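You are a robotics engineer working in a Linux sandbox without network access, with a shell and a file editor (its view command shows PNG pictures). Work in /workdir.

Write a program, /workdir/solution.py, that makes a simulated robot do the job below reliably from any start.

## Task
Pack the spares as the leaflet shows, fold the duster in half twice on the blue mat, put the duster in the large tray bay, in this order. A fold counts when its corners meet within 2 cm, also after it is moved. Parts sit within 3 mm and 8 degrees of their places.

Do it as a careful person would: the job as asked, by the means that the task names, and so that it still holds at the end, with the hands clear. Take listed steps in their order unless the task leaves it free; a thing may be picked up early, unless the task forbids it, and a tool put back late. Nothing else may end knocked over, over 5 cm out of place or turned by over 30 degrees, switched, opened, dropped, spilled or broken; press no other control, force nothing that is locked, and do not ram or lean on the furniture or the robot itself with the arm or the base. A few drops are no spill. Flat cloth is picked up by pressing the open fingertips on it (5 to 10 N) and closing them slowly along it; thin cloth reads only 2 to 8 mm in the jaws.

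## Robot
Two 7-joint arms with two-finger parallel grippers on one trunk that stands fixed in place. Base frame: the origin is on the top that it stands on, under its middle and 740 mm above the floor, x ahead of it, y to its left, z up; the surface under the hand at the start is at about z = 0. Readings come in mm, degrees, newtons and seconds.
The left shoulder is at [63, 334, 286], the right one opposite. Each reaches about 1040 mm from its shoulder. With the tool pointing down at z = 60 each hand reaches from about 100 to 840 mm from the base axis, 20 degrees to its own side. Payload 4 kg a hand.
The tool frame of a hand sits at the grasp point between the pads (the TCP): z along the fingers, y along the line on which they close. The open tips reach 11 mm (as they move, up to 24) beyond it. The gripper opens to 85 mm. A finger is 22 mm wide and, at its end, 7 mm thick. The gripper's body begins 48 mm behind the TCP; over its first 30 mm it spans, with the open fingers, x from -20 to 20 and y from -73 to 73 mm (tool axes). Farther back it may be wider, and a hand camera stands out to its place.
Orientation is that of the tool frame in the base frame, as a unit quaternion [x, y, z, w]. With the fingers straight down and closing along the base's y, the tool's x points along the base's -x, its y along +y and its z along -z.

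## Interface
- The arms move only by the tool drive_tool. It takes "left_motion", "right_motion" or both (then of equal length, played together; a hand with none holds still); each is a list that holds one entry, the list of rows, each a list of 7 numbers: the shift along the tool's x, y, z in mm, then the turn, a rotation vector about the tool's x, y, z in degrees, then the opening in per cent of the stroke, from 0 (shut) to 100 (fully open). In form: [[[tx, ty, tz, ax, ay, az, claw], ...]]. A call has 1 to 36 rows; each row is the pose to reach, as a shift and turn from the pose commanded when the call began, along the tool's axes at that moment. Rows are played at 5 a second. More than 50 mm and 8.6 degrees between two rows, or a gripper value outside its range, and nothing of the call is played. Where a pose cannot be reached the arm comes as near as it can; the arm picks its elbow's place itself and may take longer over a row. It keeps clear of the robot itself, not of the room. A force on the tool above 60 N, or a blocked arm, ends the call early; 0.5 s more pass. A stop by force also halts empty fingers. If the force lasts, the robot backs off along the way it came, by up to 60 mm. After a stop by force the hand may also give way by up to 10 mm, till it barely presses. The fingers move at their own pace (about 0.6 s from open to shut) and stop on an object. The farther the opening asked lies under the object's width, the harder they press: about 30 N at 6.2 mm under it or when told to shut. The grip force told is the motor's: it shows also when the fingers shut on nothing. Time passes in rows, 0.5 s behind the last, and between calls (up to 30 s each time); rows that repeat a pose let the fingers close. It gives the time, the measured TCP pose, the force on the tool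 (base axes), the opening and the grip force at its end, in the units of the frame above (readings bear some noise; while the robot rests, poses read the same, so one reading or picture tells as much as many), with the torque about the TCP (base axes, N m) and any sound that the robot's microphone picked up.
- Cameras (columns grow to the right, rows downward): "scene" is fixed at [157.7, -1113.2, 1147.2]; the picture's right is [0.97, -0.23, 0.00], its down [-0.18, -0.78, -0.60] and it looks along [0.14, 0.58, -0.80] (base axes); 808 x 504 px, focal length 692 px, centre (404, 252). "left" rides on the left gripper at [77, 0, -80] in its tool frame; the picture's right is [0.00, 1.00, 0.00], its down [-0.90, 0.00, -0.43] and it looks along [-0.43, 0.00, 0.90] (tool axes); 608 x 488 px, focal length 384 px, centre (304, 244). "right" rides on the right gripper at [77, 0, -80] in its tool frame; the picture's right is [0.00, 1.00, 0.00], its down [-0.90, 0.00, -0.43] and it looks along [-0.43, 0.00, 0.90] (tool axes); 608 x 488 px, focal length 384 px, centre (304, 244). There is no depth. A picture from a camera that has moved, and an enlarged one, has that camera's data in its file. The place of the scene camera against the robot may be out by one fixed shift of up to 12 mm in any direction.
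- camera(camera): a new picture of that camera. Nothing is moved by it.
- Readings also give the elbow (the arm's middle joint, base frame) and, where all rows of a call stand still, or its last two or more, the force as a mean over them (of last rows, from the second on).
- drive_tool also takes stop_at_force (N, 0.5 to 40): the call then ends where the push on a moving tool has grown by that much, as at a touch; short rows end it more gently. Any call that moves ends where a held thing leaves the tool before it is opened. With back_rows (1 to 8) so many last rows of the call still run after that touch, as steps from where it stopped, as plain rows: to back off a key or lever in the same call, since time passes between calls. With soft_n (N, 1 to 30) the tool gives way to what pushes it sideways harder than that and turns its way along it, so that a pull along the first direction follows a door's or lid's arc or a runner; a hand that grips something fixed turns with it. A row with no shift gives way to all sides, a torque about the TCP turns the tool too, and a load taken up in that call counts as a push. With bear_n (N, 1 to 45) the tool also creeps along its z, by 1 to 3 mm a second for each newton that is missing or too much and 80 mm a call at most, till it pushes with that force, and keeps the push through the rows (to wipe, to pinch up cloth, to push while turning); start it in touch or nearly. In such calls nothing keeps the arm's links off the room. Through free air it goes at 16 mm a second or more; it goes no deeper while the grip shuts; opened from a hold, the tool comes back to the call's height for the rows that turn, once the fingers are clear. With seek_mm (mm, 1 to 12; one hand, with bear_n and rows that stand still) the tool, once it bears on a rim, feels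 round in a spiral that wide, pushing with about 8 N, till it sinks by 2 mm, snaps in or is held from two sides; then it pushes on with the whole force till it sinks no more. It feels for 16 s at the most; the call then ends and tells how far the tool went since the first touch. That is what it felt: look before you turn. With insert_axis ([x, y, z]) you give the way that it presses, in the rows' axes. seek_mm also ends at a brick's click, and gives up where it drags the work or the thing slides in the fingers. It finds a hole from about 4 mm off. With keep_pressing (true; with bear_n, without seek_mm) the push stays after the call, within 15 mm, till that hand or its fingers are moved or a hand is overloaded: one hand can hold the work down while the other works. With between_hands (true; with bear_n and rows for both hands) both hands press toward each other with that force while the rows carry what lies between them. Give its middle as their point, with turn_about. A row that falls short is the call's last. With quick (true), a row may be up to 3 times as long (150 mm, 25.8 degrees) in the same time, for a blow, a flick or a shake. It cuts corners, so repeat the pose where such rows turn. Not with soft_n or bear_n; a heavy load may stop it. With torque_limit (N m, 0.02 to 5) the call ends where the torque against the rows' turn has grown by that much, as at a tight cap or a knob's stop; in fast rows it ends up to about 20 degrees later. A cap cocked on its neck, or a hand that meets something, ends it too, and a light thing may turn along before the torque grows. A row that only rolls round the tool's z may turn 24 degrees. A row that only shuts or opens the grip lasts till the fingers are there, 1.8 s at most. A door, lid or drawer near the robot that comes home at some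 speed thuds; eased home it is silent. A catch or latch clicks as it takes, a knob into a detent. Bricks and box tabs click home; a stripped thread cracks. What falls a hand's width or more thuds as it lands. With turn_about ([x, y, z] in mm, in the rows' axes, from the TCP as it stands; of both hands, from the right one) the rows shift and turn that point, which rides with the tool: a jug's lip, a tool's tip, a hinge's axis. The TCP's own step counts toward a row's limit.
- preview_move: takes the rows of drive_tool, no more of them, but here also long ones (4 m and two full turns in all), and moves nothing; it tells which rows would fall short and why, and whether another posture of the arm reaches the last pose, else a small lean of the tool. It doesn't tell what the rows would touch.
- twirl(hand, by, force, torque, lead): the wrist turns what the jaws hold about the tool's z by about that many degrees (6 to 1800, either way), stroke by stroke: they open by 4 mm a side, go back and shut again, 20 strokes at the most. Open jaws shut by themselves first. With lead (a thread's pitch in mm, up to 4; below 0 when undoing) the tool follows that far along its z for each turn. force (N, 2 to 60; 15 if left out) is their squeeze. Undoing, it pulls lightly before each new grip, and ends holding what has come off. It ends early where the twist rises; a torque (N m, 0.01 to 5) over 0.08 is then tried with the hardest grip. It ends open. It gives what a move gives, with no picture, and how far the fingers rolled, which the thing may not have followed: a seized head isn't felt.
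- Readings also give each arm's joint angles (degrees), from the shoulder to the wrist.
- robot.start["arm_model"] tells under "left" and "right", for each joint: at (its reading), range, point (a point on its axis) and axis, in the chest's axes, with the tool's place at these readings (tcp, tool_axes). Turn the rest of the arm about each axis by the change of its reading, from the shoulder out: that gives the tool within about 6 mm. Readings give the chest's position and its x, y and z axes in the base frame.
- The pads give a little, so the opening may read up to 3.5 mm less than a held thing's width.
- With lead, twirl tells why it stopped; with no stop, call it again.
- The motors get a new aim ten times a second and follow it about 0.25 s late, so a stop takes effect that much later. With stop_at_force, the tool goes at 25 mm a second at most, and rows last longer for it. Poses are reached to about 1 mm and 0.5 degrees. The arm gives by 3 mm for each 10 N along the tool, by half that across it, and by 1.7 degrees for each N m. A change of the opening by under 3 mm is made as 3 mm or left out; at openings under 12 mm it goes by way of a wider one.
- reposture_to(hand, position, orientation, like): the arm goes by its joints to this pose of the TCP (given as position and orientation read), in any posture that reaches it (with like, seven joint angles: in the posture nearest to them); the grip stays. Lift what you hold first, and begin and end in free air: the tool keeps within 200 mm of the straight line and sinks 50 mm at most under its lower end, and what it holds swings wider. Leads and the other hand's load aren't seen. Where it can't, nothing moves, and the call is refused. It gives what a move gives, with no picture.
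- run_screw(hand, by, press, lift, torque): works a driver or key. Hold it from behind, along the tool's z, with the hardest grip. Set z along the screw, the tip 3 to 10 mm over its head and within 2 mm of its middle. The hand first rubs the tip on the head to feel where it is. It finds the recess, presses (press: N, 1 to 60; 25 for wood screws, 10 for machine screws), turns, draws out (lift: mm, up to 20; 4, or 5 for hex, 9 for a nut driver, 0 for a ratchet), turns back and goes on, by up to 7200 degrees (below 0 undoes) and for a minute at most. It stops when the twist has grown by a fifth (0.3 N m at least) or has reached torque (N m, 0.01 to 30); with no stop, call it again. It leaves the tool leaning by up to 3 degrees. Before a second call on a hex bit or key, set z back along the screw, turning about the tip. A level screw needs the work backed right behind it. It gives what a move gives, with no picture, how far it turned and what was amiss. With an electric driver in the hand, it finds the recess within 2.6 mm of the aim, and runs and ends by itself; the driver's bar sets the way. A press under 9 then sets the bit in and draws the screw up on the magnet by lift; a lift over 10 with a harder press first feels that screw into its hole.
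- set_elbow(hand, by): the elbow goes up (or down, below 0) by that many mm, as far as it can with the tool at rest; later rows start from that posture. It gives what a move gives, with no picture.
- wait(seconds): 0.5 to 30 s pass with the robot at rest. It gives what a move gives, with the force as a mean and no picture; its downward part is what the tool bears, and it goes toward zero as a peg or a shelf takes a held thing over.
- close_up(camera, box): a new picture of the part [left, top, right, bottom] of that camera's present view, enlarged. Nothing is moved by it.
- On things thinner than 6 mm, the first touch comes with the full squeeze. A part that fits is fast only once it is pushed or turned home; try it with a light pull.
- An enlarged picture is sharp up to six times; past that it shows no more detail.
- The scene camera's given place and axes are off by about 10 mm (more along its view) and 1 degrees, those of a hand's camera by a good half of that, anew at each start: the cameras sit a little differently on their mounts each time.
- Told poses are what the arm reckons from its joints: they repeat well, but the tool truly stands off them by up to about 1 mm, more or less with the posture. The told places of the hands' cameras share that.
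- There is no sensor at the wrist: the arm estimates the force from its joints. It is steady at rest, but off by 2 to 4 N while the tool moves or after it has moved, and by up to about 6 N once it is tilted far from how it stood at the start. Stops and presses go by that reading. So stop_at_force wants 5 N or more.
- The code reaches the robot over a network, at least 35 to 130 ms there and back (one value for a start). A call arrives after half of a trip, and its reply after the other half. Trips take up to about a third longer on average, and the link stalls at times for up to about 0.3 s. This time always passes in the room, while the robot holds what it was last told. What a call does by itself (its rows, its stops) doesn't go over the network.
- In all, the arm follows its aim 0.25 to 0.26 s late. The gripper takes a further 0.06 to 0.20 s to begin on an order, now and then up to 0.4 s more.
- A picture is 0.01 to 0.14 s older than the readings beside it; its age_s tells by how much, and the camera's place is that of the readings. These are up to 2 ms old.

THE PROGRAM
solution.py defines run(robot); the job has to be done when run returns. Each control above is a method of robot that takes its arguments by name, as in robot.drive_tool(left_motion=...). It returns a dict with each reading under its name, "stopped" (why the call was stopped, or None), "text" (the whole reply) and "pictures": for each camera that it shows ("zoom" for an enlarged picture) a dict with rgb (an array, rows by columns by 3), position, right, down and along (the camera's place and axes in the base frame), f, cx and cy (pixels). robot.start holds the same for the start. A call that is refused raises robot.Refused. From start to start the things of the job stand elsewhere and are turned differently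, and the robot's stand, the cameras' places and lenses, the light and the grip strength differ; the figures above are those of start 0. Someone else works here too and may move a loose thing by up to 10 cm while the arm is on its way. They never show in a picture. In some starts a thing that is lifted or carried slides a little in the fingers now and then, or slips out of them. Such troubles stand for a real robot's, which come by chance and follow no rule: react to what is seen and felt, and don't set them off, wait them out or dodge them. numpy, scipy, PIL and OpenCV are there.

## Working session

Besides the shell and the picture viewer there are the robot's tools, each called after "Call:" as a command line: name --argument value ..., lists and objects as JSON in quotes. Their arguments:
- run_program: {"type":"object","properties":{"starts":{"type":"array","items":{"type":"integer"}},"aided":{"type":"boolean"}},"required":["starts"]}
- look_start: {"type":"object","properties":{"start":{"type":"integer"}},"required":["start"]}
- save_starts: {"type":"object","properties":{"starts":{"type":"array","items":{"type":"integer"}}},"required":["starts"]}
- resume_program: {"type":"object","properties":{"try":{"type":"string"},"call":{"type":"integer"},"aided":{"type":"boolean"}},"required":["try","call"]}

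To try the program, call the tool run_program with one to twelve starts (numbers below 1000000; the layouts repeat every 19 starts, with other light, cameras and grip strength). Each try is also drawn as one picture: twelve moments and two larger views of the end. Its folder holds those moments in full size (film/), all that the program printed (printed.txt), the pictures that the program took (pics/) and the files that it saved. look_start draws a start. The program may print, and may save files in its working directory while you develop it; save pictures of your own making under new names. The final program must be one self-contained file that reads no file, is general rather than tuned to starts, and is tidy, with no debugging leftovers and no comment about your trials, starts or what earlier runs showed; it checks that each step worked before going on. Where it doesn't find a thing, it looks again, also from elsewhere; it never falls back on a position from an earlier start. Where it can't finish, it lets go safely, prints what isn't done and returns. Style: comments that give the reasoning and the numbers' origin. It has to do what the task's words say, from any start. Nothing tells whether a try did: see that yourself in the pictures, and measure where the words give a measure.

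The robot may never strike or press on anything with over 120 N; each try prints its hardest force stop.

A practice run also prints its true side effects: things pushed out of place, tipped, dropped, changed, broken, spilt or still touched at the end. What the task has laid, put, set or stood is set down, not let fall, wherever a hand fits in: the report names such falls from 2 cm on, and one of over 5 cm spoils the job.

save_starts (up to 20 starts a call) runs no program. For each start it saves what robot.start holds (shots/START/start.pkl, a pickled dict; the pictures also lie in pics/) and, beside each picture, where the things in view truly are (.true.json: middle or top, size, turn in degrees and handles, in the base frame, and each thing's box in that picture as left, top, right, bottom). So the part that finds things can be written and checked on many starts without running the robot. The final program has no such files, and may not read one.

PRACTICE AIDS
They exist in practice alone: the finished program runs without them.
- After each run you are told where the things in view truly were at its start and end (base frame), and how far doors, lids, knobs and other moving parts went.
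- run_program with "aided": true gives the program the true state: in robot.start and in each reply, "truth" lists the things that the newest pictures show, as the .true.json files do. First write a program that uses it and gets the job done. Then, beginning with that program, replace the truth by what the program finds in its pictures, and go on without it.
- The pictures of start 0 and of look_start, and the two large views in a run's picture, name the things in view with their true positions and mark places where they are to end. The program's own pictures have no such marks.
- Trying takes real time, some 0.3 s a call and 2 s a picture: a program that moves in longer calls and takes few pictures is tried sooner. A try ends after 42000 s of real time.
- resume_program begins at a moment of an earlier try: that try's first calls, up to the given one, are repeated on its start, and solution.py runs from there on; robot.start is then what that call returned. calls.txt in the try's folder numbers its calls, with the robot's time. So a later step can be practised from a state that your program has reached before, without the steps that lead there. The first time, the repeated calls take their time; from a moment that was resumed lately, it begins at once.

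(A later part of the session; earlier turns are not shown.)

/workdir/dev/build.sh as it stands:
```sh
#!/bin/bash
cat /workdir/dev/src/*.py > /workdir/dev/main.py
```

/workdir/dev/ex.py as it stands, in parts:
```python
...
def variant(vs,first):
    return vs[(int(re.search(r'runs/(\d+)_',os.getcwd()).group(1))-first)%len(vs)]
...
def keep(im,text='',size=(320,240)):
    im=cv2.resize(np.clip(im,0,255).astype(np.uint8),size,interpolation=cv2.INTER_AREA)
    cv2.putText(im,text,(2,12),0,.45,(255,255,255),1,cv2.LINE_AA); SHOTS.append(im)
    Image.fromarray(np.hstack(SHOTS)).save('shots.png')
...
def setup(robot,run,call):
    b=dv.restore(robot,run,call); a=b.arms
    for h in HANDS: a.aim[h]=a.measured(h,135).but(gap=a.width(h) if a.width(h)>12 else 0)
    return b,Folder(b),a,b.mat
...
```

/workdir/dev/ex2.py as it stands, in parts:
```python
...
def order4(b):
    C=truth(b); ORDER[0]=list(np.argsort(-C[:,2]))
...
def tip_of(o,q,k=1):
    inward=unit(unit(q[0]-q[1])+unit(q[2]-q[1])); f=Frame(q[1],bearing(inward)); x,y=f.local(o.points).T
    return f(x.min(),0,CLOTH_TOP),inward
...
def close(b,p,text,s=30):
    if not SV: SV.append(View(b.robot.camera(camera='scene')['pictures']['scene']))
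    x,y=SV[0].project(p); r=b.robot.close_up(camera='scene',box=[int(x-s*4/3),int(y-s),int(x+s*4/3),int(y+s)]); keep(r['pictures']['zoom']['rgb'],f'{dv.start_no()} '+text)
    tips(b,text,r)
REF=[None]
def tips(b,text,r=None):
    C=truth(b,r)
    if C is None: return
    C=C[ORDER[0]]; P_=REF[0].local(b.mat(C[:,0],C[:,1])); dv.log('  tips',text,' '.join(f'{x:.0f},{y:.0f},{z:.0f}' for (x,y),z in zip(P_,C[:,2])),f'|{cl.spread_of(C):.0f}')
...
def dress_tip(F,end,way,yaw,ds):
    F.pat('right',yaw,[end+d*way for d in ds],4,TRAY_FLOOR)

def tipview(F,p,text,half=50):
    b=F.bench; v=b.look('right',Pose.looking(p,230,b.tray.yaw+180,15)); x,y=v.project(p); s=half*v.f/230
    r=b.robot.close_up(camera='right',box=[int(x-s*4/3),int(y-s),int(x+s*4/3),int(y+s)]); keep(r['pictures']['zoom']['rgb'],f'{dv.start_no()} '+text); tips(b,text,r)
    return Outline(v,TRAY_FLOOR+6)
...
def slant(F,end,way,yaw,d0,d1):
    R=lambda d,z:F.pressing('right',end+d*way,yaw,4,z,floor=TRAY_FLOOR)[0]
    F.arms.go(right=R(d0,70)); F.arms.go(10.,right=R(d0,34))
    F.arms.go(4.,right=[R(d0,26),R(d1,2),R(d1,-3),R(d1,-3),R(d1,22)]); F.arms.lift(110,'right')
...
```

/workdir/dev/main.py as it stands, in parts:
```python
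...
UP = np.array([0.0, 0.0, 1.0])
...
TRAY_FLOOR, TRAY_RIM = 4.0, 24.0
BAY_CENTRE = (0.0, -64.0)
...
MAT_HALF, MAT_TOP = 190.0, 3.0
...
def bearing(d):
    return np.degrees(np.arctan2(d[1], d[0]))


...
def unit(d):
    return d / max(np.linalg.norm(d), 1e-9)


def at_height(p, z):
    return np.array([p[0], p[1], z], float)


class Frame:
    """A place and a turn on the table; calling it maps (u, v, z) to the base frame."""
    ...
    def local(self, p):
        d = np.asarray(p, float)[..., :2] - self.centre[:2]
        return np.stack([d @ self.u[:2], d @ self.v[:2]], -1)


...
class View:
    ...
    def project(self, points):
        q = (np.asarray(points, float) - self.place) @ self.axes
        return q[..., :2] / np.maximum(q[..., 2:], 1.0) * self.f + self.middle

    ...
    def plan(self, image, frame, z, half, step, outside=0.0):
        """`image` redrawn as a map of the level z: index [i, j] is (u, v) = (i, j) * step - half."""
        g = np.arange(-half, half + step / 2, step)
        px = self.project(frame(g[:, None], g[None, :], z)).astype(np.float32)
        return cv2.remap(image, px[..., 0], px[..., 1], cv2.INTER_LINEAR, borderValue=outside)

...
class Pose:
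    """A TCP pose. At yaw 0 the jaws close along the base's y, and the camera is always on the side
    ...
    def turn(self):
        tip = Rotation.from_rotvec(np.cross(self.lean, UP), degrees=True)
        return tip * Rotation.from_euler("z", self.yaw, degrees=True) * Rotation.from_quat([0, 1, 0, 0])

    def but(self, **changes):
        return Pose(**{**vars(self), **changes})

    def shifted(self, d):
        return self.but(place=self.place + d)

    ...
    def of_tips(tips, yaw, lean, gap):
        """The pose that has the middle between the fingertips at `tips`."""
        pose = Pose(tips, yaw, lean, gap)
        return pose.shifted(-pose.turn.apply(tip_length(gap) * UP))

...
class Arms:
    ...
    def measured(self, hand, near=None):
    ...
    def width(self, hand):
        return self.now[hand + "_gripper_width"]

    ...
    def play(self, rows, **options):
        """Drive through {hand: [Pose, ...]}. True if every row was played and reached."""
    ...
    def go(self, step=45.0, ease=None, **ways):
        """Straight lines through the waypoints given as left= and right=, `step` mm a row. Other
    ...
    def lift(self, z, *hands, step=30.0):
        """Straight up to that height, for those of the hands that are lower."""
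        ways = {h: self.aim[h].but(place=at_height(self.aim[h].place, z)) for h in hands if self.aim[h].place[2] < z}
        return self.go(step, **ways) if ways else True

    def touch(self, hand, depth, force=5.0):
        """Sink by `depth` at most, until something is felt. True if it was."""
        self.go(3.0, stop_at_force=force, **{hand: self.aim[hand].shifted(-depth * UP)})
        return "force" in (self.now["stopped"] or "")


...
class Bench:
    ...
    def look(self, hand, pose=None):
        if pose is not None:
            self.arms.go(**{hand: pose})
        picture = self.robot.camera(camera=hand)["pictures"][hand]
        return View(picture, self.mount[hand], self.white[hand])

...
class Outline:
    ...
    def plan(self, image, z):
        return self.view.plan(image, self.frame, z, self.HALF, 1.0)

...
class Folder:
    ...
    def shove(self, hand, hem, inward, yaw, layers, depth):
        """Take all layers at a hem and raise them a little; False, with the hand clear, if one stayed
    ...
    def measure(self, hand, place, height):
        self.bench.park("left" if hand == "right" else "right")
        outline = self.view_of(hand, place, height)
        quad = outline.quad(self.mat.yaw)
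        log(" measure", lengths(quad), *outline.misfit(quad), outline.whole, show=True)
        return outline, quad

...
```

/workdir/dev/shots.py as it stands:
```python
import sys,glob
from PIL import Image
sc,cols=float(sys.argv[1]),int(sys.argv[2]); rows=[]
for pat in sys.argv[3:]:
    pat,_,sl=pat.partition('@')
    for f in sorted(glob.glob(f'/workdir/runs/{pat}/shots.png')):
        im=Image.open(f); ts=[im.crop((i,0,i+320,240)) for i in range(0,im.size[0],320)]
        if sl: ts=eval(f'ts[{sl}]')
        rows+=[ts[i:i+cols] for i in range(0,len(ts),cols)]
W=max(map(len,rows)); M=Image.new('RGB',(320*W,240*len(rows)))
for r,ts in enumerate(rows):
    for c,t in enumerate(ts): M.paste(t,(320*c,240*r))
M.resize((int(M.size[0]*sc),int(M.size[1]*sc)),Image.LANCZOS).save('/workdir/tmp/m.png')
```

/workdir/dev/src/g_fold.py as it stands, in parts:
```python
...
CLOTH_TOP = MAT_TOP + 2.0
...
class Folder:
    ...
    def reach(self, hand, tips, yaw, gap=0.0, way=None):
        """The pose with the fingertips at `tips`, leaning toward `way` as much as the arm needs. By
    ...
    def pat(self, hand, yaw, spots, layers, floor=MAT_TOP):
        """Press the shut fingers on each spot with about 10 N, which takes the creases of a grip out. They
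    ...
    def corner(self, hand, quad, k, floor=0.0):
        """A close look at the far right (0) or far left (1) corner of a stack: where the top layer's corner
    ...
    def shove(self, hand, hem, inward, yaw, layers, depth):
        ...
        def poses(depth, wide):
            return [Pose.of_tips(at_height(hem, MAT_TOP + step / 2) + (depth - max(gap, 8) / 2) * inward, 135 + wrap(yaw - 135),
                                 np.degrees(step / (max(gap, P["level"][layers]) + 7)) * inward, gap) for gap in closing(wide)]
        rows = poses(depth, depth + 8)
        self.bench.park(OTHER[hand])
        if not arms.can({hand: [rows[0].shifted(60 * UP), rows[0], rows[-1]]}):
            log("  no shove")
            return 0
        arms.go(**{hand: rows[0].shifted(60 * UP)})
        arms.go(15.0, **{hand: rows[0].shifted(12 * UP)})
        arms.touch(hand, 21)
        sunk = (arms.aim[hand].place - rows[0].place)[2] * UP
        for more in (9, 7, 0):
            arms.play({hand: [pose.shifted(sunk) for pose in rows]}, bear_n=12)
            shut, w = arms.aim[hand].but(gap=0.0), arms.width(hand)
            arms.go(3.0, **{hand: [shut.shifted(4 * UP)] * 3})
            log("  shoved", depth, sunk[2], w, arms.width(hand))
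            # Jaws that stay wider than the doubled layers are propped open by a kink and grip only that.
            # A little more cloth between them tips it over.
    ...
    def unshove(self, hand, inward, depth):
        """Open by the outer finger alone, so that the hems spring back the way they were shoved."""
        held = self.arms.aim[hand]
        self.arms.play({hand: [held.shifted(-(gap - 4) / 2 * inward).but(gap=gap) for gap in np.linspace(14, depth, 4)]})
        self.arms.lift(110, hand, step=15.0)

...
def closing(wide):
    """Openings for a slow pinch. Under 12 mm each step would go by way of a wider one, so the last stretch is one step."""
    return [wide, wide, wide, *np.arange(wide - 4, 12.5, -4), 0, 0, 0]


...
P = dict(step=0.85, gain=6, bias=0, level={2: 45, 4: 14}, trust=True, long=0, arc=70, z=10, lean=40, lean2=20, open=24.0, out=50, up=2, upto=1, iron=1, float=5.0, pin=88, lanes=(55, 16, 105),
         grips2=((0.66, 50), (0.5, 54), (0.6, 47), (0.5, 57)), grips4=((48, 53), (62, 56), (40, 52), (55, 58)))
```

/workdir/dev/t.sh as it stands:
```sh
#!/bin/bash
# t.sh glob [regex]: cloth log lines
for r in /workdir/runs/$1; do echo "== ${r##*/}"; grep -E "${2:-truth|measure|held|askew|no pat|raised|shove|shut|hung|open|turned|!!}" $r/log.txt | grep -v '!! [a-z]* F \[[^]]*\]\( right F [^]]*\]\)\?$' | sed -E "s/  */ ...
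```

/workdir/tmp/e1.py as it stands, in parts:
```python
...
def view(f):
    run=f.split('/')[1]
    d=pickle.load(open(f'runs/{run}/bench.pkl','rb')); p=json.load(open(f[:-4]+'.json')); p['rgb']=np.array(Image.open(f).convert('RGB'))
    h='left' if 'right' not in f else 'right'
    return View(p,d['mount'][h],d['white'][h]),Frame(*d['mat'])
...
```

Call:
resume_program --try "106_start6" --call 201 --aided true

```text
start 6: the program ran to its end; ended at 545 s after 36 calls; force stops 0; side effects: none; picture: runs/134_start6/film.png
truly, at the start (base frame, mm): spares tray middle [389.0, -438.0, 12.0], turned -45.0 degrees; red wire nozzle middle [615.0, -474.0, 23.0], turned -31.0 degrees; yellow wire nozzle middle [413.0, -666.0, 23.0], turned -77.0 degrees; green wire nozzle middle [561.0, -465.0, 23.0], turned -75.0 degrees; spare sensor middle [615.0, -416.0, 23.0], turned -34.0 degrees; oil dropper middle [577.0, -654.0, 37.0], turned -20.0 degrees; grease pot middle [475.0, -701.0, 16.0], turned -46.0 degrees; test wire spool middle [552.0, -525.0, 17.0], turned -35.0 degrees; fuse pack middle [452.0, -638.0, 16.0], turned -69.0 degrees; duster middle [184.0, -192.0, 23.0], its own corners [[86.0, -217.0, 16.0], [173.0, -241.0, 5.0], [193.0, -240.0, 18.0], [220.0, -118.0, 4.0]], 24% lying open; blue mat top [159.0, -201.0, 3.0], turned -45.0 degrees; large tray bay top [344.0, -483.0, 4.0], turned -45.0 degrees; leaflet middle [606.0, -135.0, 133.0], turned -55.0 degrees
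truly, at the end (base frame, mm): spares tray middle [389.0, -438.0, 12.0], turned -45.0 degrees; red wire nozzle middle [615.0, -474.0, 23.0], turned -31.0 degrees; yellow wire nozzle middle [413.0, -666.0, 23.0], turned -77.0 degrees; green wire nozzle middle [561.0, -465.0, 23.0], turned -75.0 degrees; spare sensor middle [615.0, -416.0, 23.0], turned -34.0 degrees; oil dropper middle [577.0, -654.0, 37.0], turned -20.0 degrees; grease pot middle [475.0, -701.0, 16.0], turned -46.0 degrees; test wire spool middle [552.0, -525.0, 17.0], turned -35.0 degrees; fuse pack middle [452.0, -638.0, 16.0], turned -69.0 degrees; duster middle [351.0, -483.0, 8.0], its own corners [[340.0, -572.0, 5.0], [341.0, -550.0, 5.0], [332.0, -564.0, 23.0], [339.0, -570.0, 7.0]], 26% lying open; blue mat top [159.0, -201.0, 3.0], turned -45.0 degrees; large tray bay top [344.0, -483.0, 4.0], turned -45.0 degrees
```

```bash
cd /workdir; bash dev/t.sh "13[1-4]_*" 'tips|shoved|down|!!' 130; python3 dev/shots.py 0.8 3 '131_*' '132_*' '133_*' '134_*'
```

```text
== 131_start0
[157] shoved 56 1.04 3.9 3.9
[163] tips held 3.9 -9,-11,37 -0,-3,18 -0,-7,15 7,-2,14 |29
[165] tips opened 15,-12,38 21,-12,31 21,-21,21 28,-6,15 |27
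[169] tips open 42,-7,28 41,-6,20 44,-14,17 36,-6,15 |14
[176] tips slanted 40,-5,21 38,-8,12 44,-15,9 39,-12,8 |16
[183] tips patted 43,-6,17 37,-8,9 46,-14,7 41,-14,6 |14
== 132_start6
[211] shoved 56 1.44 5.1 4.8
[217] tips held 4.4 -12,-23,35 -6,-1,30 1,1,15 1,0,13 |34
[219] tips opened 28,-22,33 39,-0,15 41,-0,7 31,-2,5 |36
[223] tips open 29,-22,33 39,-0,15 41,-0,7 31,-2,5 |36
[230] tips slanted 25,-22,26 43,-0,13 49,-2,6 31,-2,5 |37
[237] tips patted 31,-22,24 51,-1,18 54,-2,5 35,-2,5 |36
== 133_start0
[157] shoved 72 0.61 7.3 6.4
[163] tips held 5.9 -15,6,61 -6,-5,29 1,-7,16 2,-5,15 |50
[165] tips opened 56,-1,15 46,-1,7 63,-3,5 27,-4,5 |36
[169] tips open 56,-1,15 46,-1,7 63,-3,5 27,-4,5 |36
[176] tips slanted 57,-1,8 49,-3,7 64,-3,5 27,-4,5 |37
[183] tips patted 59,-2,8 50,-3,7 65,-5,5 26,-5,5 |39
== 134_start6
[211] shoved 72 0.61 8.2 7.1
[217] tips held 6.8 -24,-12,61 -1,-2,24 2,0,16 2,-1,14 |55
[219] tips opened 49,-14,48 52,-9,15 48,-7,5 42,-6,5 |44
[223] tips open 49,-14,48 52,-9,15 48,-7,5 42,-6,5 |44
[230] tips slanted 54,-17,33 63,-11,9 66,-9,5 46,-7,5 |31
[237] tips patted 62,-17,23 68,-10,7 70,-9,5 48,-8,5 |25
```

View /workdir/tmp/m.png

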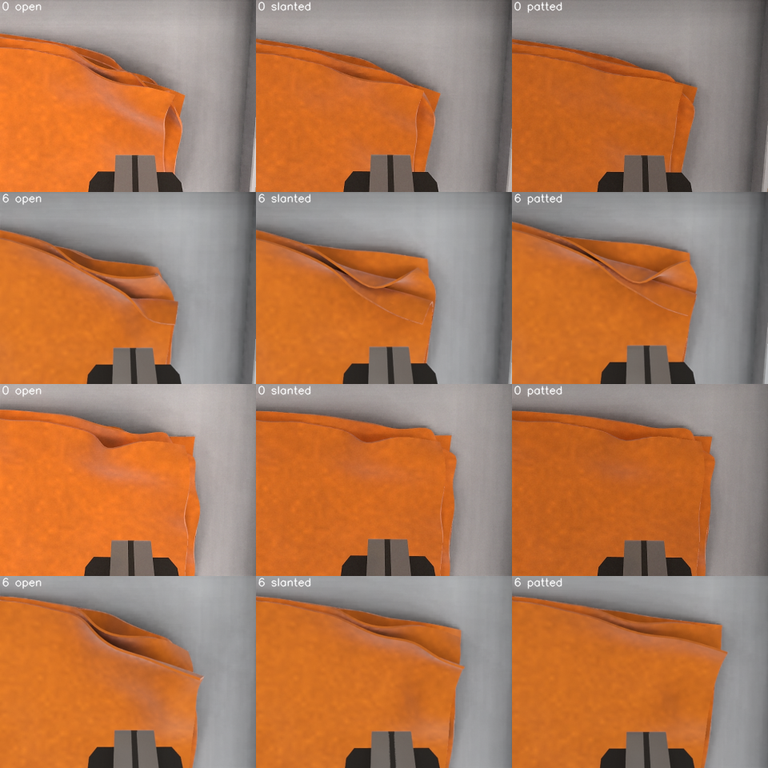

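```bash
cd /workdir
cat >> dev/ex2.py <<'E'
def jawview(b,text,half=34):
    v=b.look('right'); m=b.arms.measured('right'); p=m.place+m.turn.apply(14*UP); x,y=v.project(p); s=half*v.f/np.linalg.norm(p-v.place)
    r=b.robot.close_up(camera='right',box=[int(x-s*4/3),int(max(y-s*1.2,0)),int(x+s*4/3),int(min(y+s*.8,487))]); keep(r['pictures']['zoom']['rgb'],text); tips(b,text,r)
def fetch4(F,o,q,depth,back=45,watch=True,tip_at=(78,-133)):
    arms,tray,b=F.arms,F.bench.tray,F.bench
    tip,inward=tip_of(o,q)
    if not (depth:=F.shove('right',tip,inward,bearing(inward)-90,4,depth)): return
    held=arms.aim['right'].but(lean=0*UP)
    arms.go(15.,right=[held.shifted(d*inward+h*UP) for d,h in((30,90),(60,175))])
    if watch: REF[0]=Frame(held.place+60*inward,bearing(-inward)); jawview(b,'hung')
    way=unit(tray.u-tray.v); end=tray(*tip_at)-(depth-4)*way; yaw=tray.yaw+45; REF[0]=Frame(end,bearing(way)); L=191-depth
    T=lambda d,h,l,gap=0.:Pose.of_tips(at_height(end-d*way,h),yaw,l*way,gap)
    arms.go(20.,right=T(L,215,0))
    arms.go(12.,right=[T(L-10,L+16,0),T(L-35,L-20,0),T(25,65,0),T(-back,28,12),T(-back+10,12,4)])
    if watch: jawview(b,f'held {arms.width("right")}')
    arms.touch('right',12); z=arms.aim['right'].place[2]-24; dv.log('  down',z)
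    def pose(t):
        gap=6+t*(depth-12); l=np.arcsin(1/(gap+7))
        return Pose.of_tips(at_height(end+((back-10)*(1-t)-3+gap/2)*way,z+.5),yaw,np.degrees(l)*way,gap)
    ts=np.r_[0,np.linspace(.2,1,10)]
    for part in (np.split(ts,[4,7]) if watch else [ts]):
        arms.play({'right':[pose(t) for t in part]})
        if watch: jawview(b,f'gap {arms.width("right"):.0f}')
    arms.lift(110,'right',step=15.)
    return end,way,yaw,depth
def after2(F,end,way,yaw,depth):
    b=F.bench; tips(b,'open')
    slant(F,end,way,yaw,depth*.55,depth*.55-24)
    o=tipview(F,end+20*way,'slanted'); t=(o.points@way).max()-end@way
    dress_tip(F,end,way,yaw,(t-30,t-18,t-6)); tipview(F,end+20*way,'patted')
E
cat > solution.py <<'E'
import sys; sys.path.insert(0,'/workdir/dev')
from ex2 import *
def run(robot):
    r,call,d=variant([('074_start0',147,56),('074_start0',147,45)],135)
    b,F,a,mat=setup(robot,r,call); dv.QUIET=True; order4(b)
    after2(F,*fetch4(F,*F.measure('left',mat(-30,85),330),d))
E
```

```text
(no output)
```

Call:
resume_program --try "103_start0" --call 147 --aided true

```text
start 0: the program ran to its end; ended at 394 s after 45 calls; force stops 0; side effects: none; picture: runs/135_start0/film.png
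truly, at the start (base frame, mm): spares tray middle [389.0, -438.0, 12.0], turned -45.0 degrees; red wire nozzle middle [608.0, -462.0, 23.0], turned -26.0 degrees; yellow wire nozzle middle [434.0, -600.0, 23.0], turned -18.0 degrees; green wire nozzle middle [576.0, -572.0, 23.0], turned -57.0 degrees; spare sensor middle [660.0, -409.0, 23.0], turned -68.0 degrees; oil dropper middle [600.0, -630.0, 37.0], turned -82.0 degrees; grease pot middle [521.0, -691.0, 16.0], turned -14.0 degrees; test wire spool middle [541.0, -516.0, 17.0], turned -57.0 degrees; fuse pack middle [497.0, -552.0, 16.0], turned -34.0 degrees; duster middle [184.0, -192.0, 23.0], its own corners [[86.0, -217.0, 16.0], [173.0, -241.0, 5.0], [193.0, -240.0, 18.0], [220.0, -118.0, 4.0]], 24% lying open; blue mat top [159.0, -202.0, 3.0], turned -45.0 degrees; large tray bay top [344.0, -483.0, 4.0], turned -45.0 degrees; leaflet middle [567.0, -94.0, 133.0], turned -63.0 degrees
truly, at the end (base frame, mm): spares tray middle [389.0, -438.0, 12.0], turned -45.0 degrees; red wire nozzle middle [608.0, -462.0, 23.0], turned -26.0 degrees; yellow wire nozzle middle [434.0, -600.0, 23.0], turned -18.0 degrees; green wire nozzle middle [576.0, -572.0, 23.0], turned -57.0 degrees; spare sensor middle [660.0, -409.0, 23.0], turned -68.0 degrees; oil dropper middle [600.0, -630.0, 37.0], turned -82.0 degrees; grease pot middle [521.0, -691.0, 16.0], turned -14.0 degrees; test wire spool middle [541.0, -516.0, 17.0], turned -57.0 degrees; fuse pack middle [497.0, -552.0, 16.0], turned -34.0 degrees; duster middle [351.0, -526.0, 8.0], its own corners [[343.0, -610.0, 14.0], [347.0, -600.0, 10.0], [337.0, -612.0, 5.0], [344.0, -600.0, 5.0]], 26% lying open; blue mat top [159.0, -202.0, 3.0], turned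 -45.0 degrees; large tray bay top [344.0, -483.0, 4.0], turned -45.0 degrees
```

Call:
resume_program --try "103_start0" --call 147 --aided true

```text
start 0: the program ran to its end; ended at 394 s after 45 calls; force stops 0; side effects: none; picture: runs/136_start0/film.png
truly, at the start (base frame, mm): spares tray middle [389.0, -438.0, 12.0], turned -45.0 degrees; red wire nozzle middle [608.0, -462.0, 23.0], turned -26.0 degrees; yellow wire nozzle middle [434.0, -600.0, 23.0], turned -18.0 degrees; green wire nozzle middle [576.0, -572.0, 23.0], turned -57.0 degrees; spare sensor middle [660.0, -409.0, 23.0], turned -68.0 degrees; oil dropper middle [600.0, -630.0, 37.0], turned -82.0 degrees; grease pot middle [521.0, -691.0, 16.0], turned -14.0 degrees; test wire spool middle [541.0, -516.0, 17.0], turned -57.0 degrees; fuse pack middle [497.0, -552.0, 16.0], turned -34.0 degrees; duster middle [184.0, -192.0, 23.0], its own corners [[86.0, -217.0, 16.0], [173.0, -241.0, 5.0], [193.0, -240.0, 18.0], [220.0, -118.0, 4.0]], 24% lying open; blue mat top [159.0, -202.0, 3.0], turned -45.0 degrees; large tray bay top [344.0, -483.0, 4.0], turned -45.0 degrees; leaflet middle [567.0, -94.0, 133.0], turned -63.0 degrees
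truly, at the end (base frame, mm): spares tray middle [388.0, -439.0, 12.0], turned -45.0 degrees; red wire nozzle middle [608.0, -462.0, 23.0], turned -26.0 degrees; yellow wire nozzle middle [434.0, -600.0, 23.0], turned -18.0 degrees; green wire nozzle middle [576.0, -572.0, 23.0], turned -57.0 degrees; spare sensor middle [660.0, -409.0, 23.0], turned -68.0 degrees; oil dropper middle [600.0, -630.0, 37.0], turned -82.0 degrees; grease pot middle [521.0, -691.0, 16.0], turned -14.0 degrees; test wire spool middle [541.0, -516.0, 17.0], turned -57.0 degrees; fuse pack middle [497.0, -552.0, 16.0], turned -34.0 degrees; duster middle [347.0, -530.0, 8.0], its own corners [[343.0, -612.0, 17.0], [345.0, -603.0, 12.0], [339.0, -618.0, 5.0], [340.0, -592.0, 5.0]], 26% lying open; blue mat top [159.0, -202.0, 3.0], turned -45.0 degrees; large tray bay top [343.0, -484.0, 4.0], turned -45.0 degrees
```

```bash
cd /workdir; bash dev/t.sh "13[56]_*" 'tips|shoved|down|!!' 130; python3 dev/shots.py 1 4 '135_*' '136_*'
```

```text
== 135_start0
[157] shoved 56 1.24 7.3 6.4
[162] tips hung 3,-4,247 3,1,236 2,-7,230 4,-4,222 |25
[166] tips held 4.5 35,-2,34 36,-1,24 37,-8,18 38,-6,9 |25
[167] down 10.9
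[170] tips gap 23 37,-5,43 36,2,23 39,-10,16 40,-6,6 |37
[173] tips gap 35 42,-4,44 40,3,23 44,-10,16 44,-5,5 |39
[176] tips gap 50 45,-5,44 43,2,24 46,-11,17 47,-5,5 |39
[178] tips open 68,-4,23 61,3,13 70,-10,6 60,-7,5 |20
[185] tips slanted 68,-4,23 63,3,13 71,-10,7 60,-7,5 |20
[192] tips patted 75,-4,14 65,0,10 78,-10,5 65,-3,5 |16
== 136_start0
[157] shoved 45 1.1 4.5 3.9
[162] tips hung 0,-0,255 2,-0,234 1,-4,230 2,-2,225 |30
[166] tips held 3.9 32,2,43 35,-4,24 36,-7,20 36,-6,13 |31
[167] down 9.8
[170] tips gap 18 20,4,47 31,2,33 35,-6,20 37,-6,9 |43
[173] tips gap 27 8,4,44 30,2,33 34,-5,21 35,-5,9 |45
[176] tips gap 39 6,3,43 30,1,33 34,-6,20 35,-6,9 |46
[178] tips open 59,-1,37 56,1,23 71,-9,21 52,-5,11 |27
[185] tips slanted 58,-2,36 55,1,23 70,-9,21 51,-6,11 |26
[192] tips patted 66,-4,17 57,-2,12 73,-8,5 46,-7,5 |26
```

View /workdir/tmp/m.png

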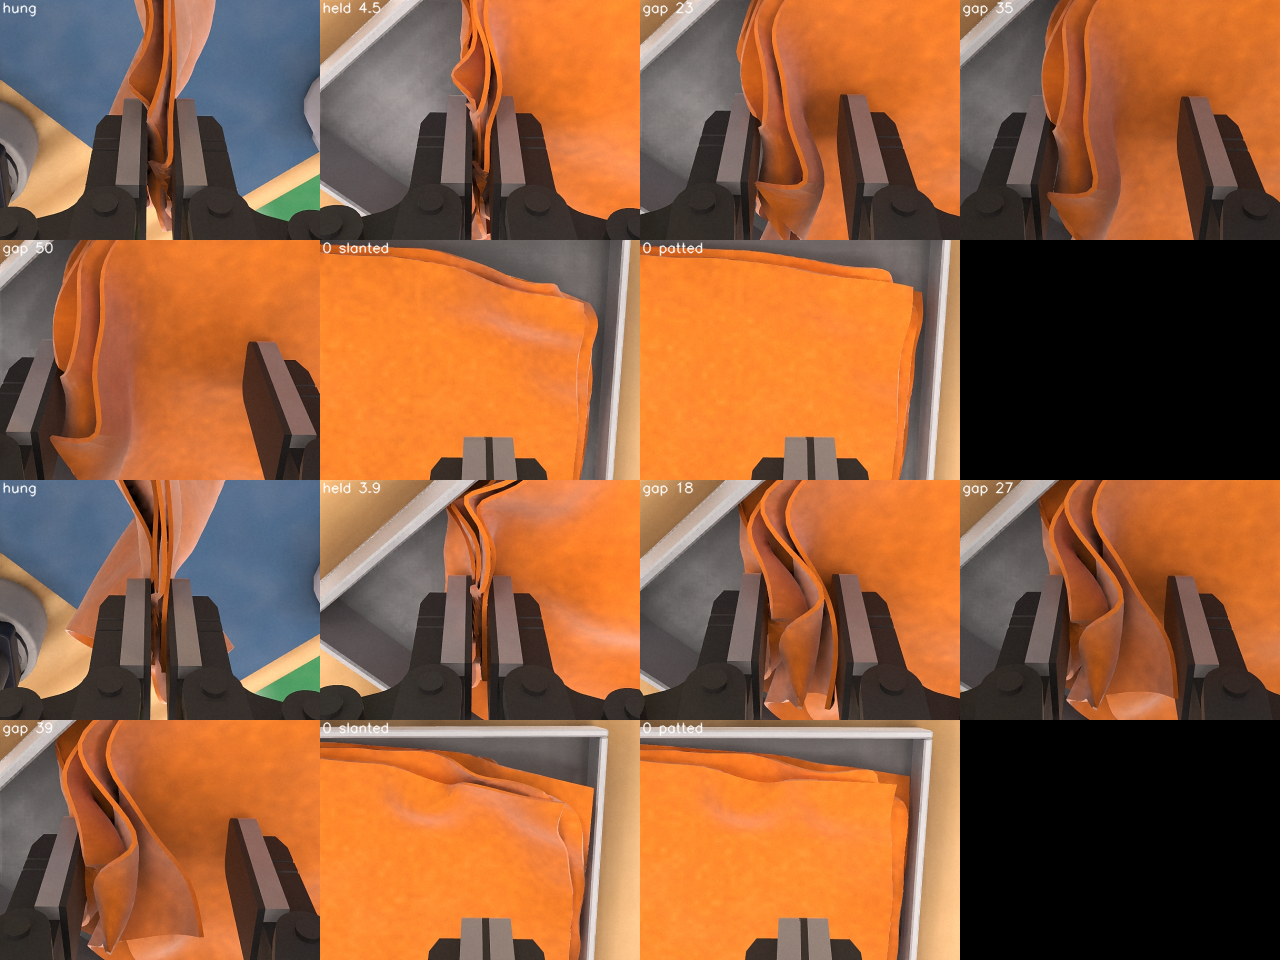

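```bash
cd /workdir
python3 - <<'E'
s=open('dev/src/g_fold.py').read()
s=s.replace("""                                 np.degrees(step / (max(gap, P["level"][layers]) + 7)) * inward, gap) for gap in closing(wide)]
""","""                                 np.degrees(step / (max(gap, P["level"][layers]) + 7)) * inward + aside, gap) for gap in closing(wide)]
        aside = self.reach(hand, at_height(hem + depth / 3 * inward, MAT_TOP), yaw, depth).lean * 1.15
        hem = hem + 7 * unit(aside) + 0 * UP
""")
s=s.replace("""        arms.go(**{hand: rows[0].shifted(60 * UP)})
        arms.go(15.0, **{hand: rows[0].shifted(12 * UP)})
        arms.touch(hand, 21)""","""        arms.go(**{hand: rows[0].shifted(60 * UP)})
        arms.go(15.0, **{hand: rows[0].shifted((12 + np.linalg.norm(aside) / 5) * UP)})
        arms.touch(hand, 21)""")
open('dev/src/g_fold.py','w').write(s)
E
bash dev/build.sh; cat >> dev/ex2.py <<'E'
def fetch5(F,o,q,depth,l0=20,back=20,tip_at=(84,-139),lend=0):
    arms,tray,b=F.arms,F.bench.tray,F.bench
    inward=unit(unit(q[0]-q[3])+unit(q[2]-q[3])); f=Frame(q[3],bearing(inward)); tip=f(f.local(o.points)[:,0].min(),0,CLOTH_TOP)
    if not (depth:=F.shove('right',tip,inward,bearing(inward)+90,4,depth)): return
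    held=arms.aim['right'].but(lean=0*UP)
    arms.go(15.,right=[held.shifted(d*inward+h*UP) for d,h in((35,80),(75,175))])
    way=unit(tray.u-tray.v); end=tray(*tip_at)-depth*way; yaw=tray.yaw+225; REF[0]=Frame(end,bearing(way)); L=191-depth
    close(b,arms.aim['right'].place-100*UP,f'hung {arms.width("right")}',70)
    T=lambda d,h,l,gap=0.:Pose.of_tips(at_height(end-d*way,h),yaw,-l*way,gap)
    arms.go(20.,right=T(L+back,215,l0))
    arms.go(12.,right=[T(L+back-10,L+20,l0),T(L+back-45,L-15,l0),T(55,65,l0/2+lend/2),T(0,14,lend)])
    tips(b,f'held {arms.width("right")}')
    F.unshove('right',-way,depth-6); tips(b,'open')
    def top(t):
        o,q=F.measure('right',tray(*BAY_CENTRE),280); keep(o.view.plan(o.view.rgb,Frame(q.mean(0),F.mat.yaw-90),8,107,2/3)[40:280,::-1],t); tips(b,t); return o
    o=top('open'); t=o.points[(o.points@way).argmin()]
    F.pat('right',yaw,[t+d*way for d in(36,22,9)],4,TRAY_FLOOR); top('patted')
E
cat > solution.py <<'E'
import sys; sys.path.insert(0,'/workdir/dev')
from ex2 import *
def run(robot):
    r,call,d=variant([('074_start0',147,50),('076_start6',201,50)],137)
    b,F,a,mat=setup(robot,r,call); dv.QUIET=True; order4(b)
    fetch5(F,*F.measure('left',mat(-30,85),330),d)
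E
```

```text
(no output)
```

Call:
resume_program --try "103_start0" --call 147 --aided true

```text
start 0: the program ran to its end; ended at 369 s after 31 calls; force stops 0; side effects: none; picture: runs/137_start0/film.png
truly, at the start (base frame, mm): spares tray middle [389.0, -438.0, 12.0], turned -45.0 degrees; red wire nozzle middle [608.0, -462.0, 23.0], turned -26.0 degrees; yellow wire nozzle middle [434.0, -600.0, 23.0], turned -18.0 degrees; green wire nozzle middle [576.0, -572.0, 23.0], turned -57.0 degrees; spare sensor middle [660.0, -409.0, 23.0], turned -68.0 degrees; oil dropper middle [600.0, -630.0, 37.0], turned -82.0 degrees; grease pot middle [521.0, -691.0, 16.0], turned -14.0 degrees; test wire spool middle [541.0, -516.0, 17.0], turned -57.0 degrees; fuse pack middle [497.0, -552.0, 16.0], turned -34.0 degrees; duster middle [184.0, -192.0, 23.0], its own corners [[86.0, -217.0, 16.0], [173.0, -241.0, 5.0], [193.0, -240.0, 18.0], [220.0, -118.0, 4.0]], 24% lying open; blue mat top [159.0, -202.0, 3.0], turned -45.0 degrees; large tray bay top [344.0, -483.0, 4.0], turned -45.0 degrees; leaflet middle [567.0, -94.0, 133.0], turned -63.0 degrees
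truly, at the end (base frame, mm): spares tray middle [389.0, -438.0, 12.0], turned -45.0 degrees; red wire nozzle middle [608.0, -462.0, 23.0], turned -26.0 degrees; yellow wire nozzle middle [434.0, -600.0, 23.0], turned -18.0 degrees; green wire nozzle middle [576.0, -572.0, 23.0], turned -57.0 degrees; spare sensor middle [660.0, -409.0, 23.0], turned -68.0 degrees; oil dropper middle [600.0, -630.0, 37.0], turned -82.0 degrees; grease pot middle [521.0, -691.0, 16.0], turned -14.0 degrees; test wire spool middle [541.0, -516.0, 17.0], turned -57.0 degrees; fuse pack middle [497.0, -552.0, 16.0], turned -34.0 degrees; duster middle [360.0, -502.0, 15.0], its own corners [[378.0, -419.0, 5.0], [324.0, -431.0, 5.0], [357.0, -420.0, 6.0], [359.0, -490.0, 5.0]], 25% lying open; blue mat top [159.0, -202.0, 3.0], turned -45.0 degrees; large tray bay top [344.0, -483.0, 4.0], turned -45.0 degrees; leaflet middle [567.0, -94.0, 133.0], turned -63.0 degrees
```

Call:
resume_program --try "106_start6" --call 201 --aided true

```text
start 6: the program ran to its end; ended at 514 s after 31 calls; force stops 0; side effects: none; picture: runs/138_start6/film.png
truly, at the start (base frame, mm): spares tray middle [389.0, -438.0, 12.0], turned -45.0 degrees; red wire nozzle middle [615.0, -474.0, 23.0], turned -31.0 degrees; yellow wire nozzle middle [413.0, -666.0, 23.0], turned -77.0 degrees; green wire nozzle middle [561.0, -465.0, 23.0], turned -75.0 degrees; spare sensor middle [615.0, -416.0, 23.0], turned -34.0 degrees; oil dropper middle [577.0, -654.0, 37.0], turned -20.0 degrees; grease pot middle [475.0, -701.0, 16.0], turned -46.0 degrees; test wire spool middle [552.0, -525.0, 17.0], turned -35.0 degrees; fuse pack middle [452.0, -638.0, 16.0], turned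 -69.0 degrees; duster middle [184.0, -192.0, 23.0], its own corners [[86.0, -217.0, 16.0], [173.0, -241.0, 5.0], [193.0, -240.0, 18.0], [220.0, -118.0, 4.0]], 24% lying open; blue mat top [159.0, -201.0, 3.0], turned -45.0 degrees; large tray bay top [344.0, -483.0, 4.0], turned -45.0 degrees; leaflet middle [606.0, -135.0, 133.0], turned -55.0 degrees
truly, at the end (base frame, mm): spares tray middle [389.0, -438.0, 12.0], turned -45.0 degrees; red wire nozzle middle [615.0, -474.0, 23.0], turned -31.0 degrees; yellow wire nozzle middle [413.0, -666.0, 23.0], turned -77.0 degrees; green wire nozzle middle [561.0, -465.0, 23.0], turned -75.0 degrees; spare sensor middle [615.0, -416.0, 23.0], turned -34.0 degrees; oil dropper middle [577.0, -654.0, 37.0], turned -20.0 degrees; grease pot middle [475.0, -701.0, 16.0], turned -46.0 degrees; test wire spool middle [552.0, -525.0, 17.0], turned -35.0 degrees; fuse pack middle [452.0, -638.0, 16.0], turned -69.0 degrees; duster middle [359.0, -487.0, 13.0], its own corners [[342.0, -427.0, 5.0], [403.0, -409.0, 6.0], [339.0, -401.0, 13.0], [334.0, -405.0, 5.0]], 26% lying open; blue mat top [159.0, -201.0, 3.0], turned -45.0 degrees; large tray bay top [344.0, -483.0, 4.0], turned -45.0 degrees; leaflet middle [606.0, -135.0, 133.0], turned -55.0 degrees
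```

```bash
cd /workdir; bash dev/t.sh "13[78]_*" 'tips|shoved|down|!!' 130; python3 dev/shots.py 1 3 '137_*' '138_*'
```

```text
== 137_start0
[157] shoved 50 3.99 4.8 4.5
[162] tips hung 3.9 -477,-134,93 -451,-154,86 -448,-139,72 -441,-122,77 |41
[165] tips held 3.9 -126,16,5 -115,-24,5 -125,10,5 -55,12,5 |71
[168] tips open -123,29,5 -114,-24,5 -125,10,6 -54,11,5 |72
[171] tips open -123,29,5 -114,-24,5 -125,10,6 -54,11,5 |72
[178] tips patted -126,29,5 -114,-25,5 -125,8,6 -55,11,5 |73
== 138_start6
[211] shoved 50 3.98 3.7 3.7
[216] tips hung 3.1 -453,-130,88 -449,-145,80 -447,-161,75 -436,-115,67 |48
[219] tips held 3.1 -139,-8,26 -128,-14,7 -112,-7,5 -135,51,5 |65
[222] tips open -140,-11,22 -129,-14,7 -112,-7,5 -135,51,5 |65
[225] tips open -140,-11,22 -129,-14,7 -112,-7,5 -135,51,5 |65
[232] tips patted -143,-12,13 -139,-17,5 -117,-9,5 -136,52,6 |69
```

View /workdir/tmp/m.png

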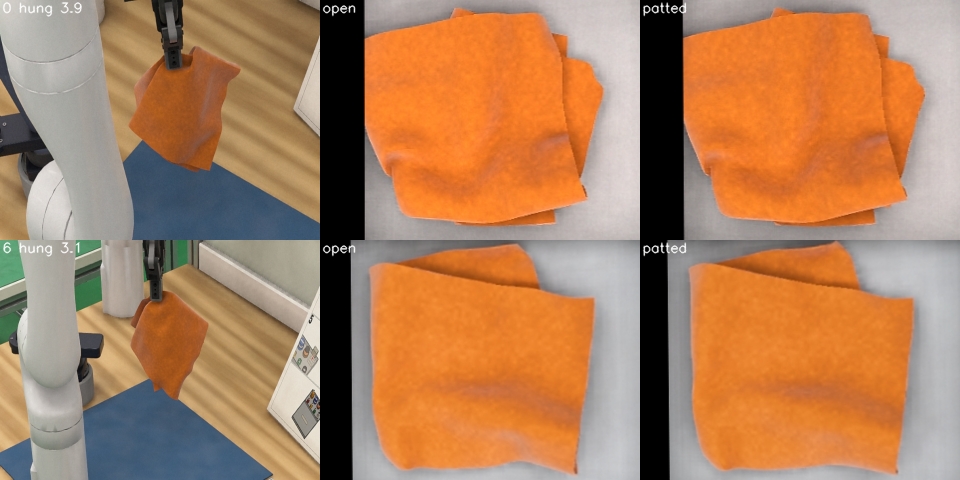

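```bash
cd /workdir
cat >> dev/ex2.py <<'E'
def fetch6(F,o,q,depth,lean=12,tip_at=(86,-141)):
    arms,tray=F.arms,F.bench.tray
    tip,inward=tip_of(o,q)
    if not (depth:=F.shove('right',tip,inward,bearing(inward)-90,4,depth)): return
    held=arms.aim['right'].but(lean=0*UP)
    arms.go(15.,right=[held.shifted(d*inward+h*UP) for d,h in((30,90),(60,175))])
    way=unit(tray.u-tray.v); end=tray(*tip_at)-(depth-4)*way; yaw=tray.yaw+45; REF[0]=Frame(end,bearing(way)); L=191-depth
    T=lambda d,h,l,gap=0.:Pose.of_tips(at_height(end-d*way,h),yaw,l*way,gap)
    arms.go(20.,right=T(L+10,215,0))
    arms.go(12.,right=[T(L,L+16,0),T(L-30,L-20,0),T(50,65,0),T(-4,28,lean),T(0,12,lean/2)])
    tips(F.bench,f'held {arms.width("right")}')
    F.unshove('right',-way,depth-12)
    return end,way,yaw,depth
def drag_press(F,at,way,yaw,gap=58.,back=36,high=26):
    a=F.arms; pin=at-(gap+10)*way
    def pose(t,z=0):
        l=np.arcsin(high*(1-t)/(gap+7)); d=np.cos(l)*way+np.sin(l)*UP
        return Pose.of_tips(at_height(pin-(back*t+(gap+10)*(np.cos(l)-1))*way,TRAY_FLOOR+3.4+z)+(gap/2+7)*d,yaw,np.degrees(l)*way,gap)
    a.go(right=pose(0,60)); a.go(8.,right=[pose(0,z) for z in(8,2,-2)])
    a.play({'right':[pose(t,-2-1.5*t) for t in np.linspace(0,1,12)]+[pose(1,-3.5),pose(1,8),pose(1,45)]})
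def after3(F,end,way,yaw,depth):
    o=tipview(F,end+10*way,'open'); t=(o.points@way).max()-end@way
    drag_press(F,end+(t-9)*way,way,yaw)
    o=tipview(F,end-10*way,'pressed'); p=o.points[(o.points@way).argmax()]
    F.pat('right',yaw,[p-d*way for d in(20,34,48,7)],4,TRAY_FLOOR); tipview(F,end-10*way,'patted')
E
cat > solution.py <<'E'
import sys; sys.path.insert(0,'/workdir/dev')
from ex2 import *
def run(robot):
    r,call,d=variant([('074_start0',147,56),('076_start6',201,56),('074_start0',147,52),('074_start0',147,60)],139)
    b,F,a,mat=setup(robot,r,call); dv.QUIET=True; order4(b)
    after3(F,*fetch6(F,*F.measure('left',mat(-30,85),330),d))
E
```

```text
(no output)
```

Call:
resume_program --try "103_start0" --call 147 --aided true

```text
start 0: the program ran to its end; ended at 398 s after 34 calls; force stops 0; side effects: none; picture: runs/139_start0/film.png
truly, at the start (base frame, mm): spares tray middle [389.0, -438.0, 12.0], turned -45.0 degrees; red wire nozzle middle [608.0, -462.0, 23.0], turned -26.0 degrees; yellow wire nozzle middle [434.0, -600.0, 23.0], turned -18.0 degrees; green wire nozzle middle [576.0, -572.0, 23.0], turned -57.0 degrees; spare sensor middle [660.0, -409.0, 23.0], turned -68.0 degrees; oil dropper middle [600.0, -630.0, 37.0], turned -82.0 degrees; grease pot middle [521.0, -691.0, 16.0], turned -14.0 degrees; test wire spool middle [541.0, -516.0, 17.0], turned -57.0 degrees; fuse pack middle [497.0, -552.0, 16.0], turned -34.0 degrees; duster middle [184.0, -192.0, 23.0], its own corners [[86.0, -217.0, 16.0], [173.0, -241.0, 5.0], [193.0, -240.0, 18.0], [220.0, -118.0, 4.0]], 24% lying open; blue mat top [159.0, -202.0, 3.0], turned -45.0 degrees; large tray bay top [344.0, -483.0, 4.0], turned -45.0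 degrees; leaflet middle [567.0, -94.0, 133.0], turned -63.0 degrees
truly, at the end (base frame, mm): spares tray middle [389.0, -438.0, 12.0], turned -45.0 degrees; red wire nozzle middle [608.0, -462.0, 23.0], turned -26.0 degrees; yellow wire nozzle middle [434.0, -600.0, 23.0], turned -18.0 degrees; green wire nozzle middle [576.0, -572.0, 23.0], turned -57.0 degrees; spare sensor middle [660.0, -409.0, 23.0], turned -68.0 degrees; oil dropper middle [600.0, -630.0, 37.0], turned -82.0 degrees; grease pot middle [521.0, -691.0, 16.0], turned -14.0 degrees; test wire spool middle [541.0, -516.0, 17.0], turned -57.0 degrees; fuse pack middle [497.0, -552.0, 16.0], turned -34.0 degrees; duster middle [353.0, -467.0, 8.0], its own corners [[345.0, -553.0, 13.0], [348.0, -541.0, 10.0], [337.0, -553.0, 5.0], [333.0, -542.0, 5.0]], 26% lying open; blue mat top [159.0, -202.0, 3.0], turned -45.0 degrees; large tray bay top [344.0, -483.0, 4.0], turned -45.0 degrees
```

Call:
resume_program --try "106_start6" --call 201 --aided true

```text
start 6: the program ran to its end; ended at 544 s after 34 calls; force stops 0; side effects: none; picture: runs/140_start6/film.png
truly, at the start (base frame, mm): spares tray middle [389.0, -438.0, 12.0], turned -45.0 degrees; red wire nozzle middle [615.0, -474.0, 23.0], turned -31.0 degrees; yellow wire nozzle middle [413.0, -666.0, 23.0], turned -77.0 degrees; green wire nozzle middle [561.0, -465.0, 23.0], turned -75.0 degrees; spare sensor middle [615.0, -416.0, 23.0], turned -34.0 degrees; oil dropper middle [577.0, -654.0, 37.0], turned -20.0 degrees; grease pot middle [475.0, -701.0, 16.0], turned -46.0 degrees; test wire spool middle [552.0, -525.0, 17.0], turned -35.0 degrees; fuse pack middle [452.0, -638.0, 16.0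], turned -69.0 degrees; duster middle [184.0, -192.0, 23.0], its own corners [[86.0, -217.0, 16.0], [173.0, -241.0, 5.0], [193.0, -240.0, 18.0], [220.0, -118.0, 4.0]], 24% lying open; blue mat top [159.0, -201.0, 3.0], turned -45.0 degrees; large tray bay top [344.0, -483.0, 4.0], turned -45.0 degrees; leaflet middle [606.0, -135.0, 133.0], turned -55.0 degrees
truly, at the end (base frame, mm): spares tray middle [389.0, -438.0, 12.0], turned -45.0 degrees; red wire nozzle middle [615.0, -474.0, 23.0], turned -31.0 degrees; yellow wire nozzle middle [413.0, -666.0, 23.0], turned -77.0 degrees; green wire nozzle middle [561.0, -465.0, 23.0], turned -75.0 degrees; spare sensor middle [615.0, -416.0, 23.0], turned -34.0 degrees; oil dropper middle [577.0, -654.0, 37.0], turned -20.0 degrees; grease pot middle [475.0, -701.0, 16.0], turned -46.0 degrees; test wire spool middle [552.0, -525.0, 17.0], turned -35.0 degrees; fuse pack middle [452.0, -638.0, 16.0], turned -69.0 degrees; duster middle [360.0, -476.0, 8.0], its own corners [[357.0, -563.0, 5.0], [358.0, -552.0, 5.0], [336.0, -548.0, 25.0], [350.0, -565.0, 13.0]], 26% lying open; blue mat top [159.0, -201.0, 3.0], turned -45.0 degrees; large tray bay top [344.0, -483.0, 4.0], turned -45.0 degrees
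```

Call:
resume_program --try "103_start0" --call 147 --aided true

```text
start 0: the program ran to its end; ended at 398 s after 34 calls; force stops 0; side effects: none; picture: runs/141_start0/film.png
truly, at the start (base frame, mm): spares tray middle [389.0, -438.0, 12.0], turned -45.0 degrees; red wire nozzle middle [608.0, -462.0, 23.0], turned -26.0 degrees; yellow wire nozzle middle [434.0, -600.0, 23.0], turned -18.0 degrees; green wire nozzle middle [576.0, -572.0, 23.0], turned -57.0 degrees; spare sensor middle [660.0, -409.0, 23.0], turned -68.0 degrees; oil dropper middle [600.0, -630.0, 37.0], turned -82.0 degrees; grease pot middle [521.0, -691.0, 16.0], turned -14.0 degrees; test wire spool middle [541.0, -516.0, 17.0], turned -57.0 degrees; fuse pack middle [497.0, -552.0, 16.0], turned -34.0 degrees; duster middle [184.0, -192.0, 23.0], its own corners [[86.0, -217.0, 16.0], [173.0, -241.0, 5.0], [193.0, -240.0, 18.0], [220.0, -118.0, 4.0]], 24% lying open; blue mat top [159.0, -202.0, 3.0], turned -45.0 degrees; large tray bay top [344.0, -483.0, 4.0], turned -45.0 degrees; leaflet middle [567.0, -94.0, 133.0], turned -63.0 degrees
truly, at the end (base frame, mm): spares tray middle [389.0, -438.0, 12.0], turned -45.0 degrees; red wire nozzle middle [608.0, -462.0, 23.0], turned -26.0 degrees; yellow wire nozzle middle [434.0, -600.0, 23.0], turned -18.0 degrees; green wire nozzle middle [576.0, -572.0, 23.0], turned -57.0 degrees; spare sensor middle [660.0, -409.0, 23.0], turned -68.0 degrees; oil dropper middle [600.0, -630.0, 37.0], turned -82.0 degrees; grease pot middle [521.0, -691.0, 16.0], turned -14.0 degrees; test wire spool middle [541.0, -516.0, 17.0], turned -57.0 degrees; fuse pack middle [497.0, -552.0, 16.0], turned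 -34.0 degrees; duster middle [349.0, -475.0, 8.0], its own corners [[343.0, -563.0, 11.0], [344.0, -549.0, 10.0], [340.0, -565.0, 5.0], [339.0, -545.0, 5.0]], 26% lying open; blue mat top [159.0, -202.0, 3.0], turned -45.0 degrees; large tray bay top [344.0, -483.0, 4.0], turned -45.0 degrees
```

Call:
resume_program --try "103_start0" --call 147 --aided true

```text
start 0: the program ran to its end; ended at 398 s after 34 calls; force stops 0; side effects: none; picture: runs/142_start0/film.png
truly, at the start (base frame, mm): spares tray middle [389.0, -438.0, 12.0], turned -45.0 degrees; red wire nozzle middle [608.0, -462.0, 23.0], turned -26.0 degrees; yellow wire nozzle middle [434.0, -600.0, 23.0], turned -18.0 degrees; green wire nozzle middle [576.0, -572.0, 23.0], turned -57.0 degrees; spare sensor middle [660.0, -409.0, 23.0], turned -68.0 degrees; oil dropper middle [600.0, -630.0, 37.0], turned -82.0 degrees; grease pot middle [521.0, -691.0, 16.0], turned -14.0 degrees; test wire spool middle [541.0, -516.0, 17.0], turned -57.0 degrees; fuse pack middle [497.0, -552.0, 16.0], turned -34.0 degrees; duster middle [184.0, -192.0, 23.0], its own corners [[86.0, -217.0, 16.0], [173.0, -241.0, 5.0], [193.0, -240.0, 18.0], [220.0, -118.0, 4.0]], 24% lying open; blue mat top [159.0, -202.0, 3.0], turned -45.0 degrees; large tray bay top [344.0, -483.0, 4.0], turned -45.0 degrees; leaflet middle [567.0, -94.0, 133.0], turned -63.0 degrees
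truly, at the end (base frame, mm): spares tray middle [389.0, -438.0, 12.0], turned -45.0 degrees; red wire nozzle middle [608.0, -462.0, 23.0], turned -26.0 degrees; yellow wire nozzle middle [434.0, -600.0, 23.0], turned -18.0 degrees; green wire nozzle middle [576.0, -572.0, 23.0], turned -57.0 degrees; spare sensor middle [660.0, -409.0, 23.0], turned -68.0 degrees; oil dropper middle [600.0, -630.0, 37.0], turned -82.0 degrees; grease pot middle [521.0, -691.0, 16.0], turned -14.0 degrees; test wire spool middle [541.0, -516.0, 17.0], turned -57.0 degrees; fuse pack middle [497.0, -552.0, 16.0], turned -34.0 degrees; duster middle [349.0, -474.0, 8.0], its own corners [[340.0, -559.0, 13.0], [341.0, -549.0, 11.0], [336.0, -563.0, 7.0], [337.0, -563.0, 5.0]], 26% lying open; blue mat top [159.0, -202.0, 3.0], turned -45.0 degrees; large tray bay top [344.0, -483.0, 4.0], turned -45.0 degrees
```

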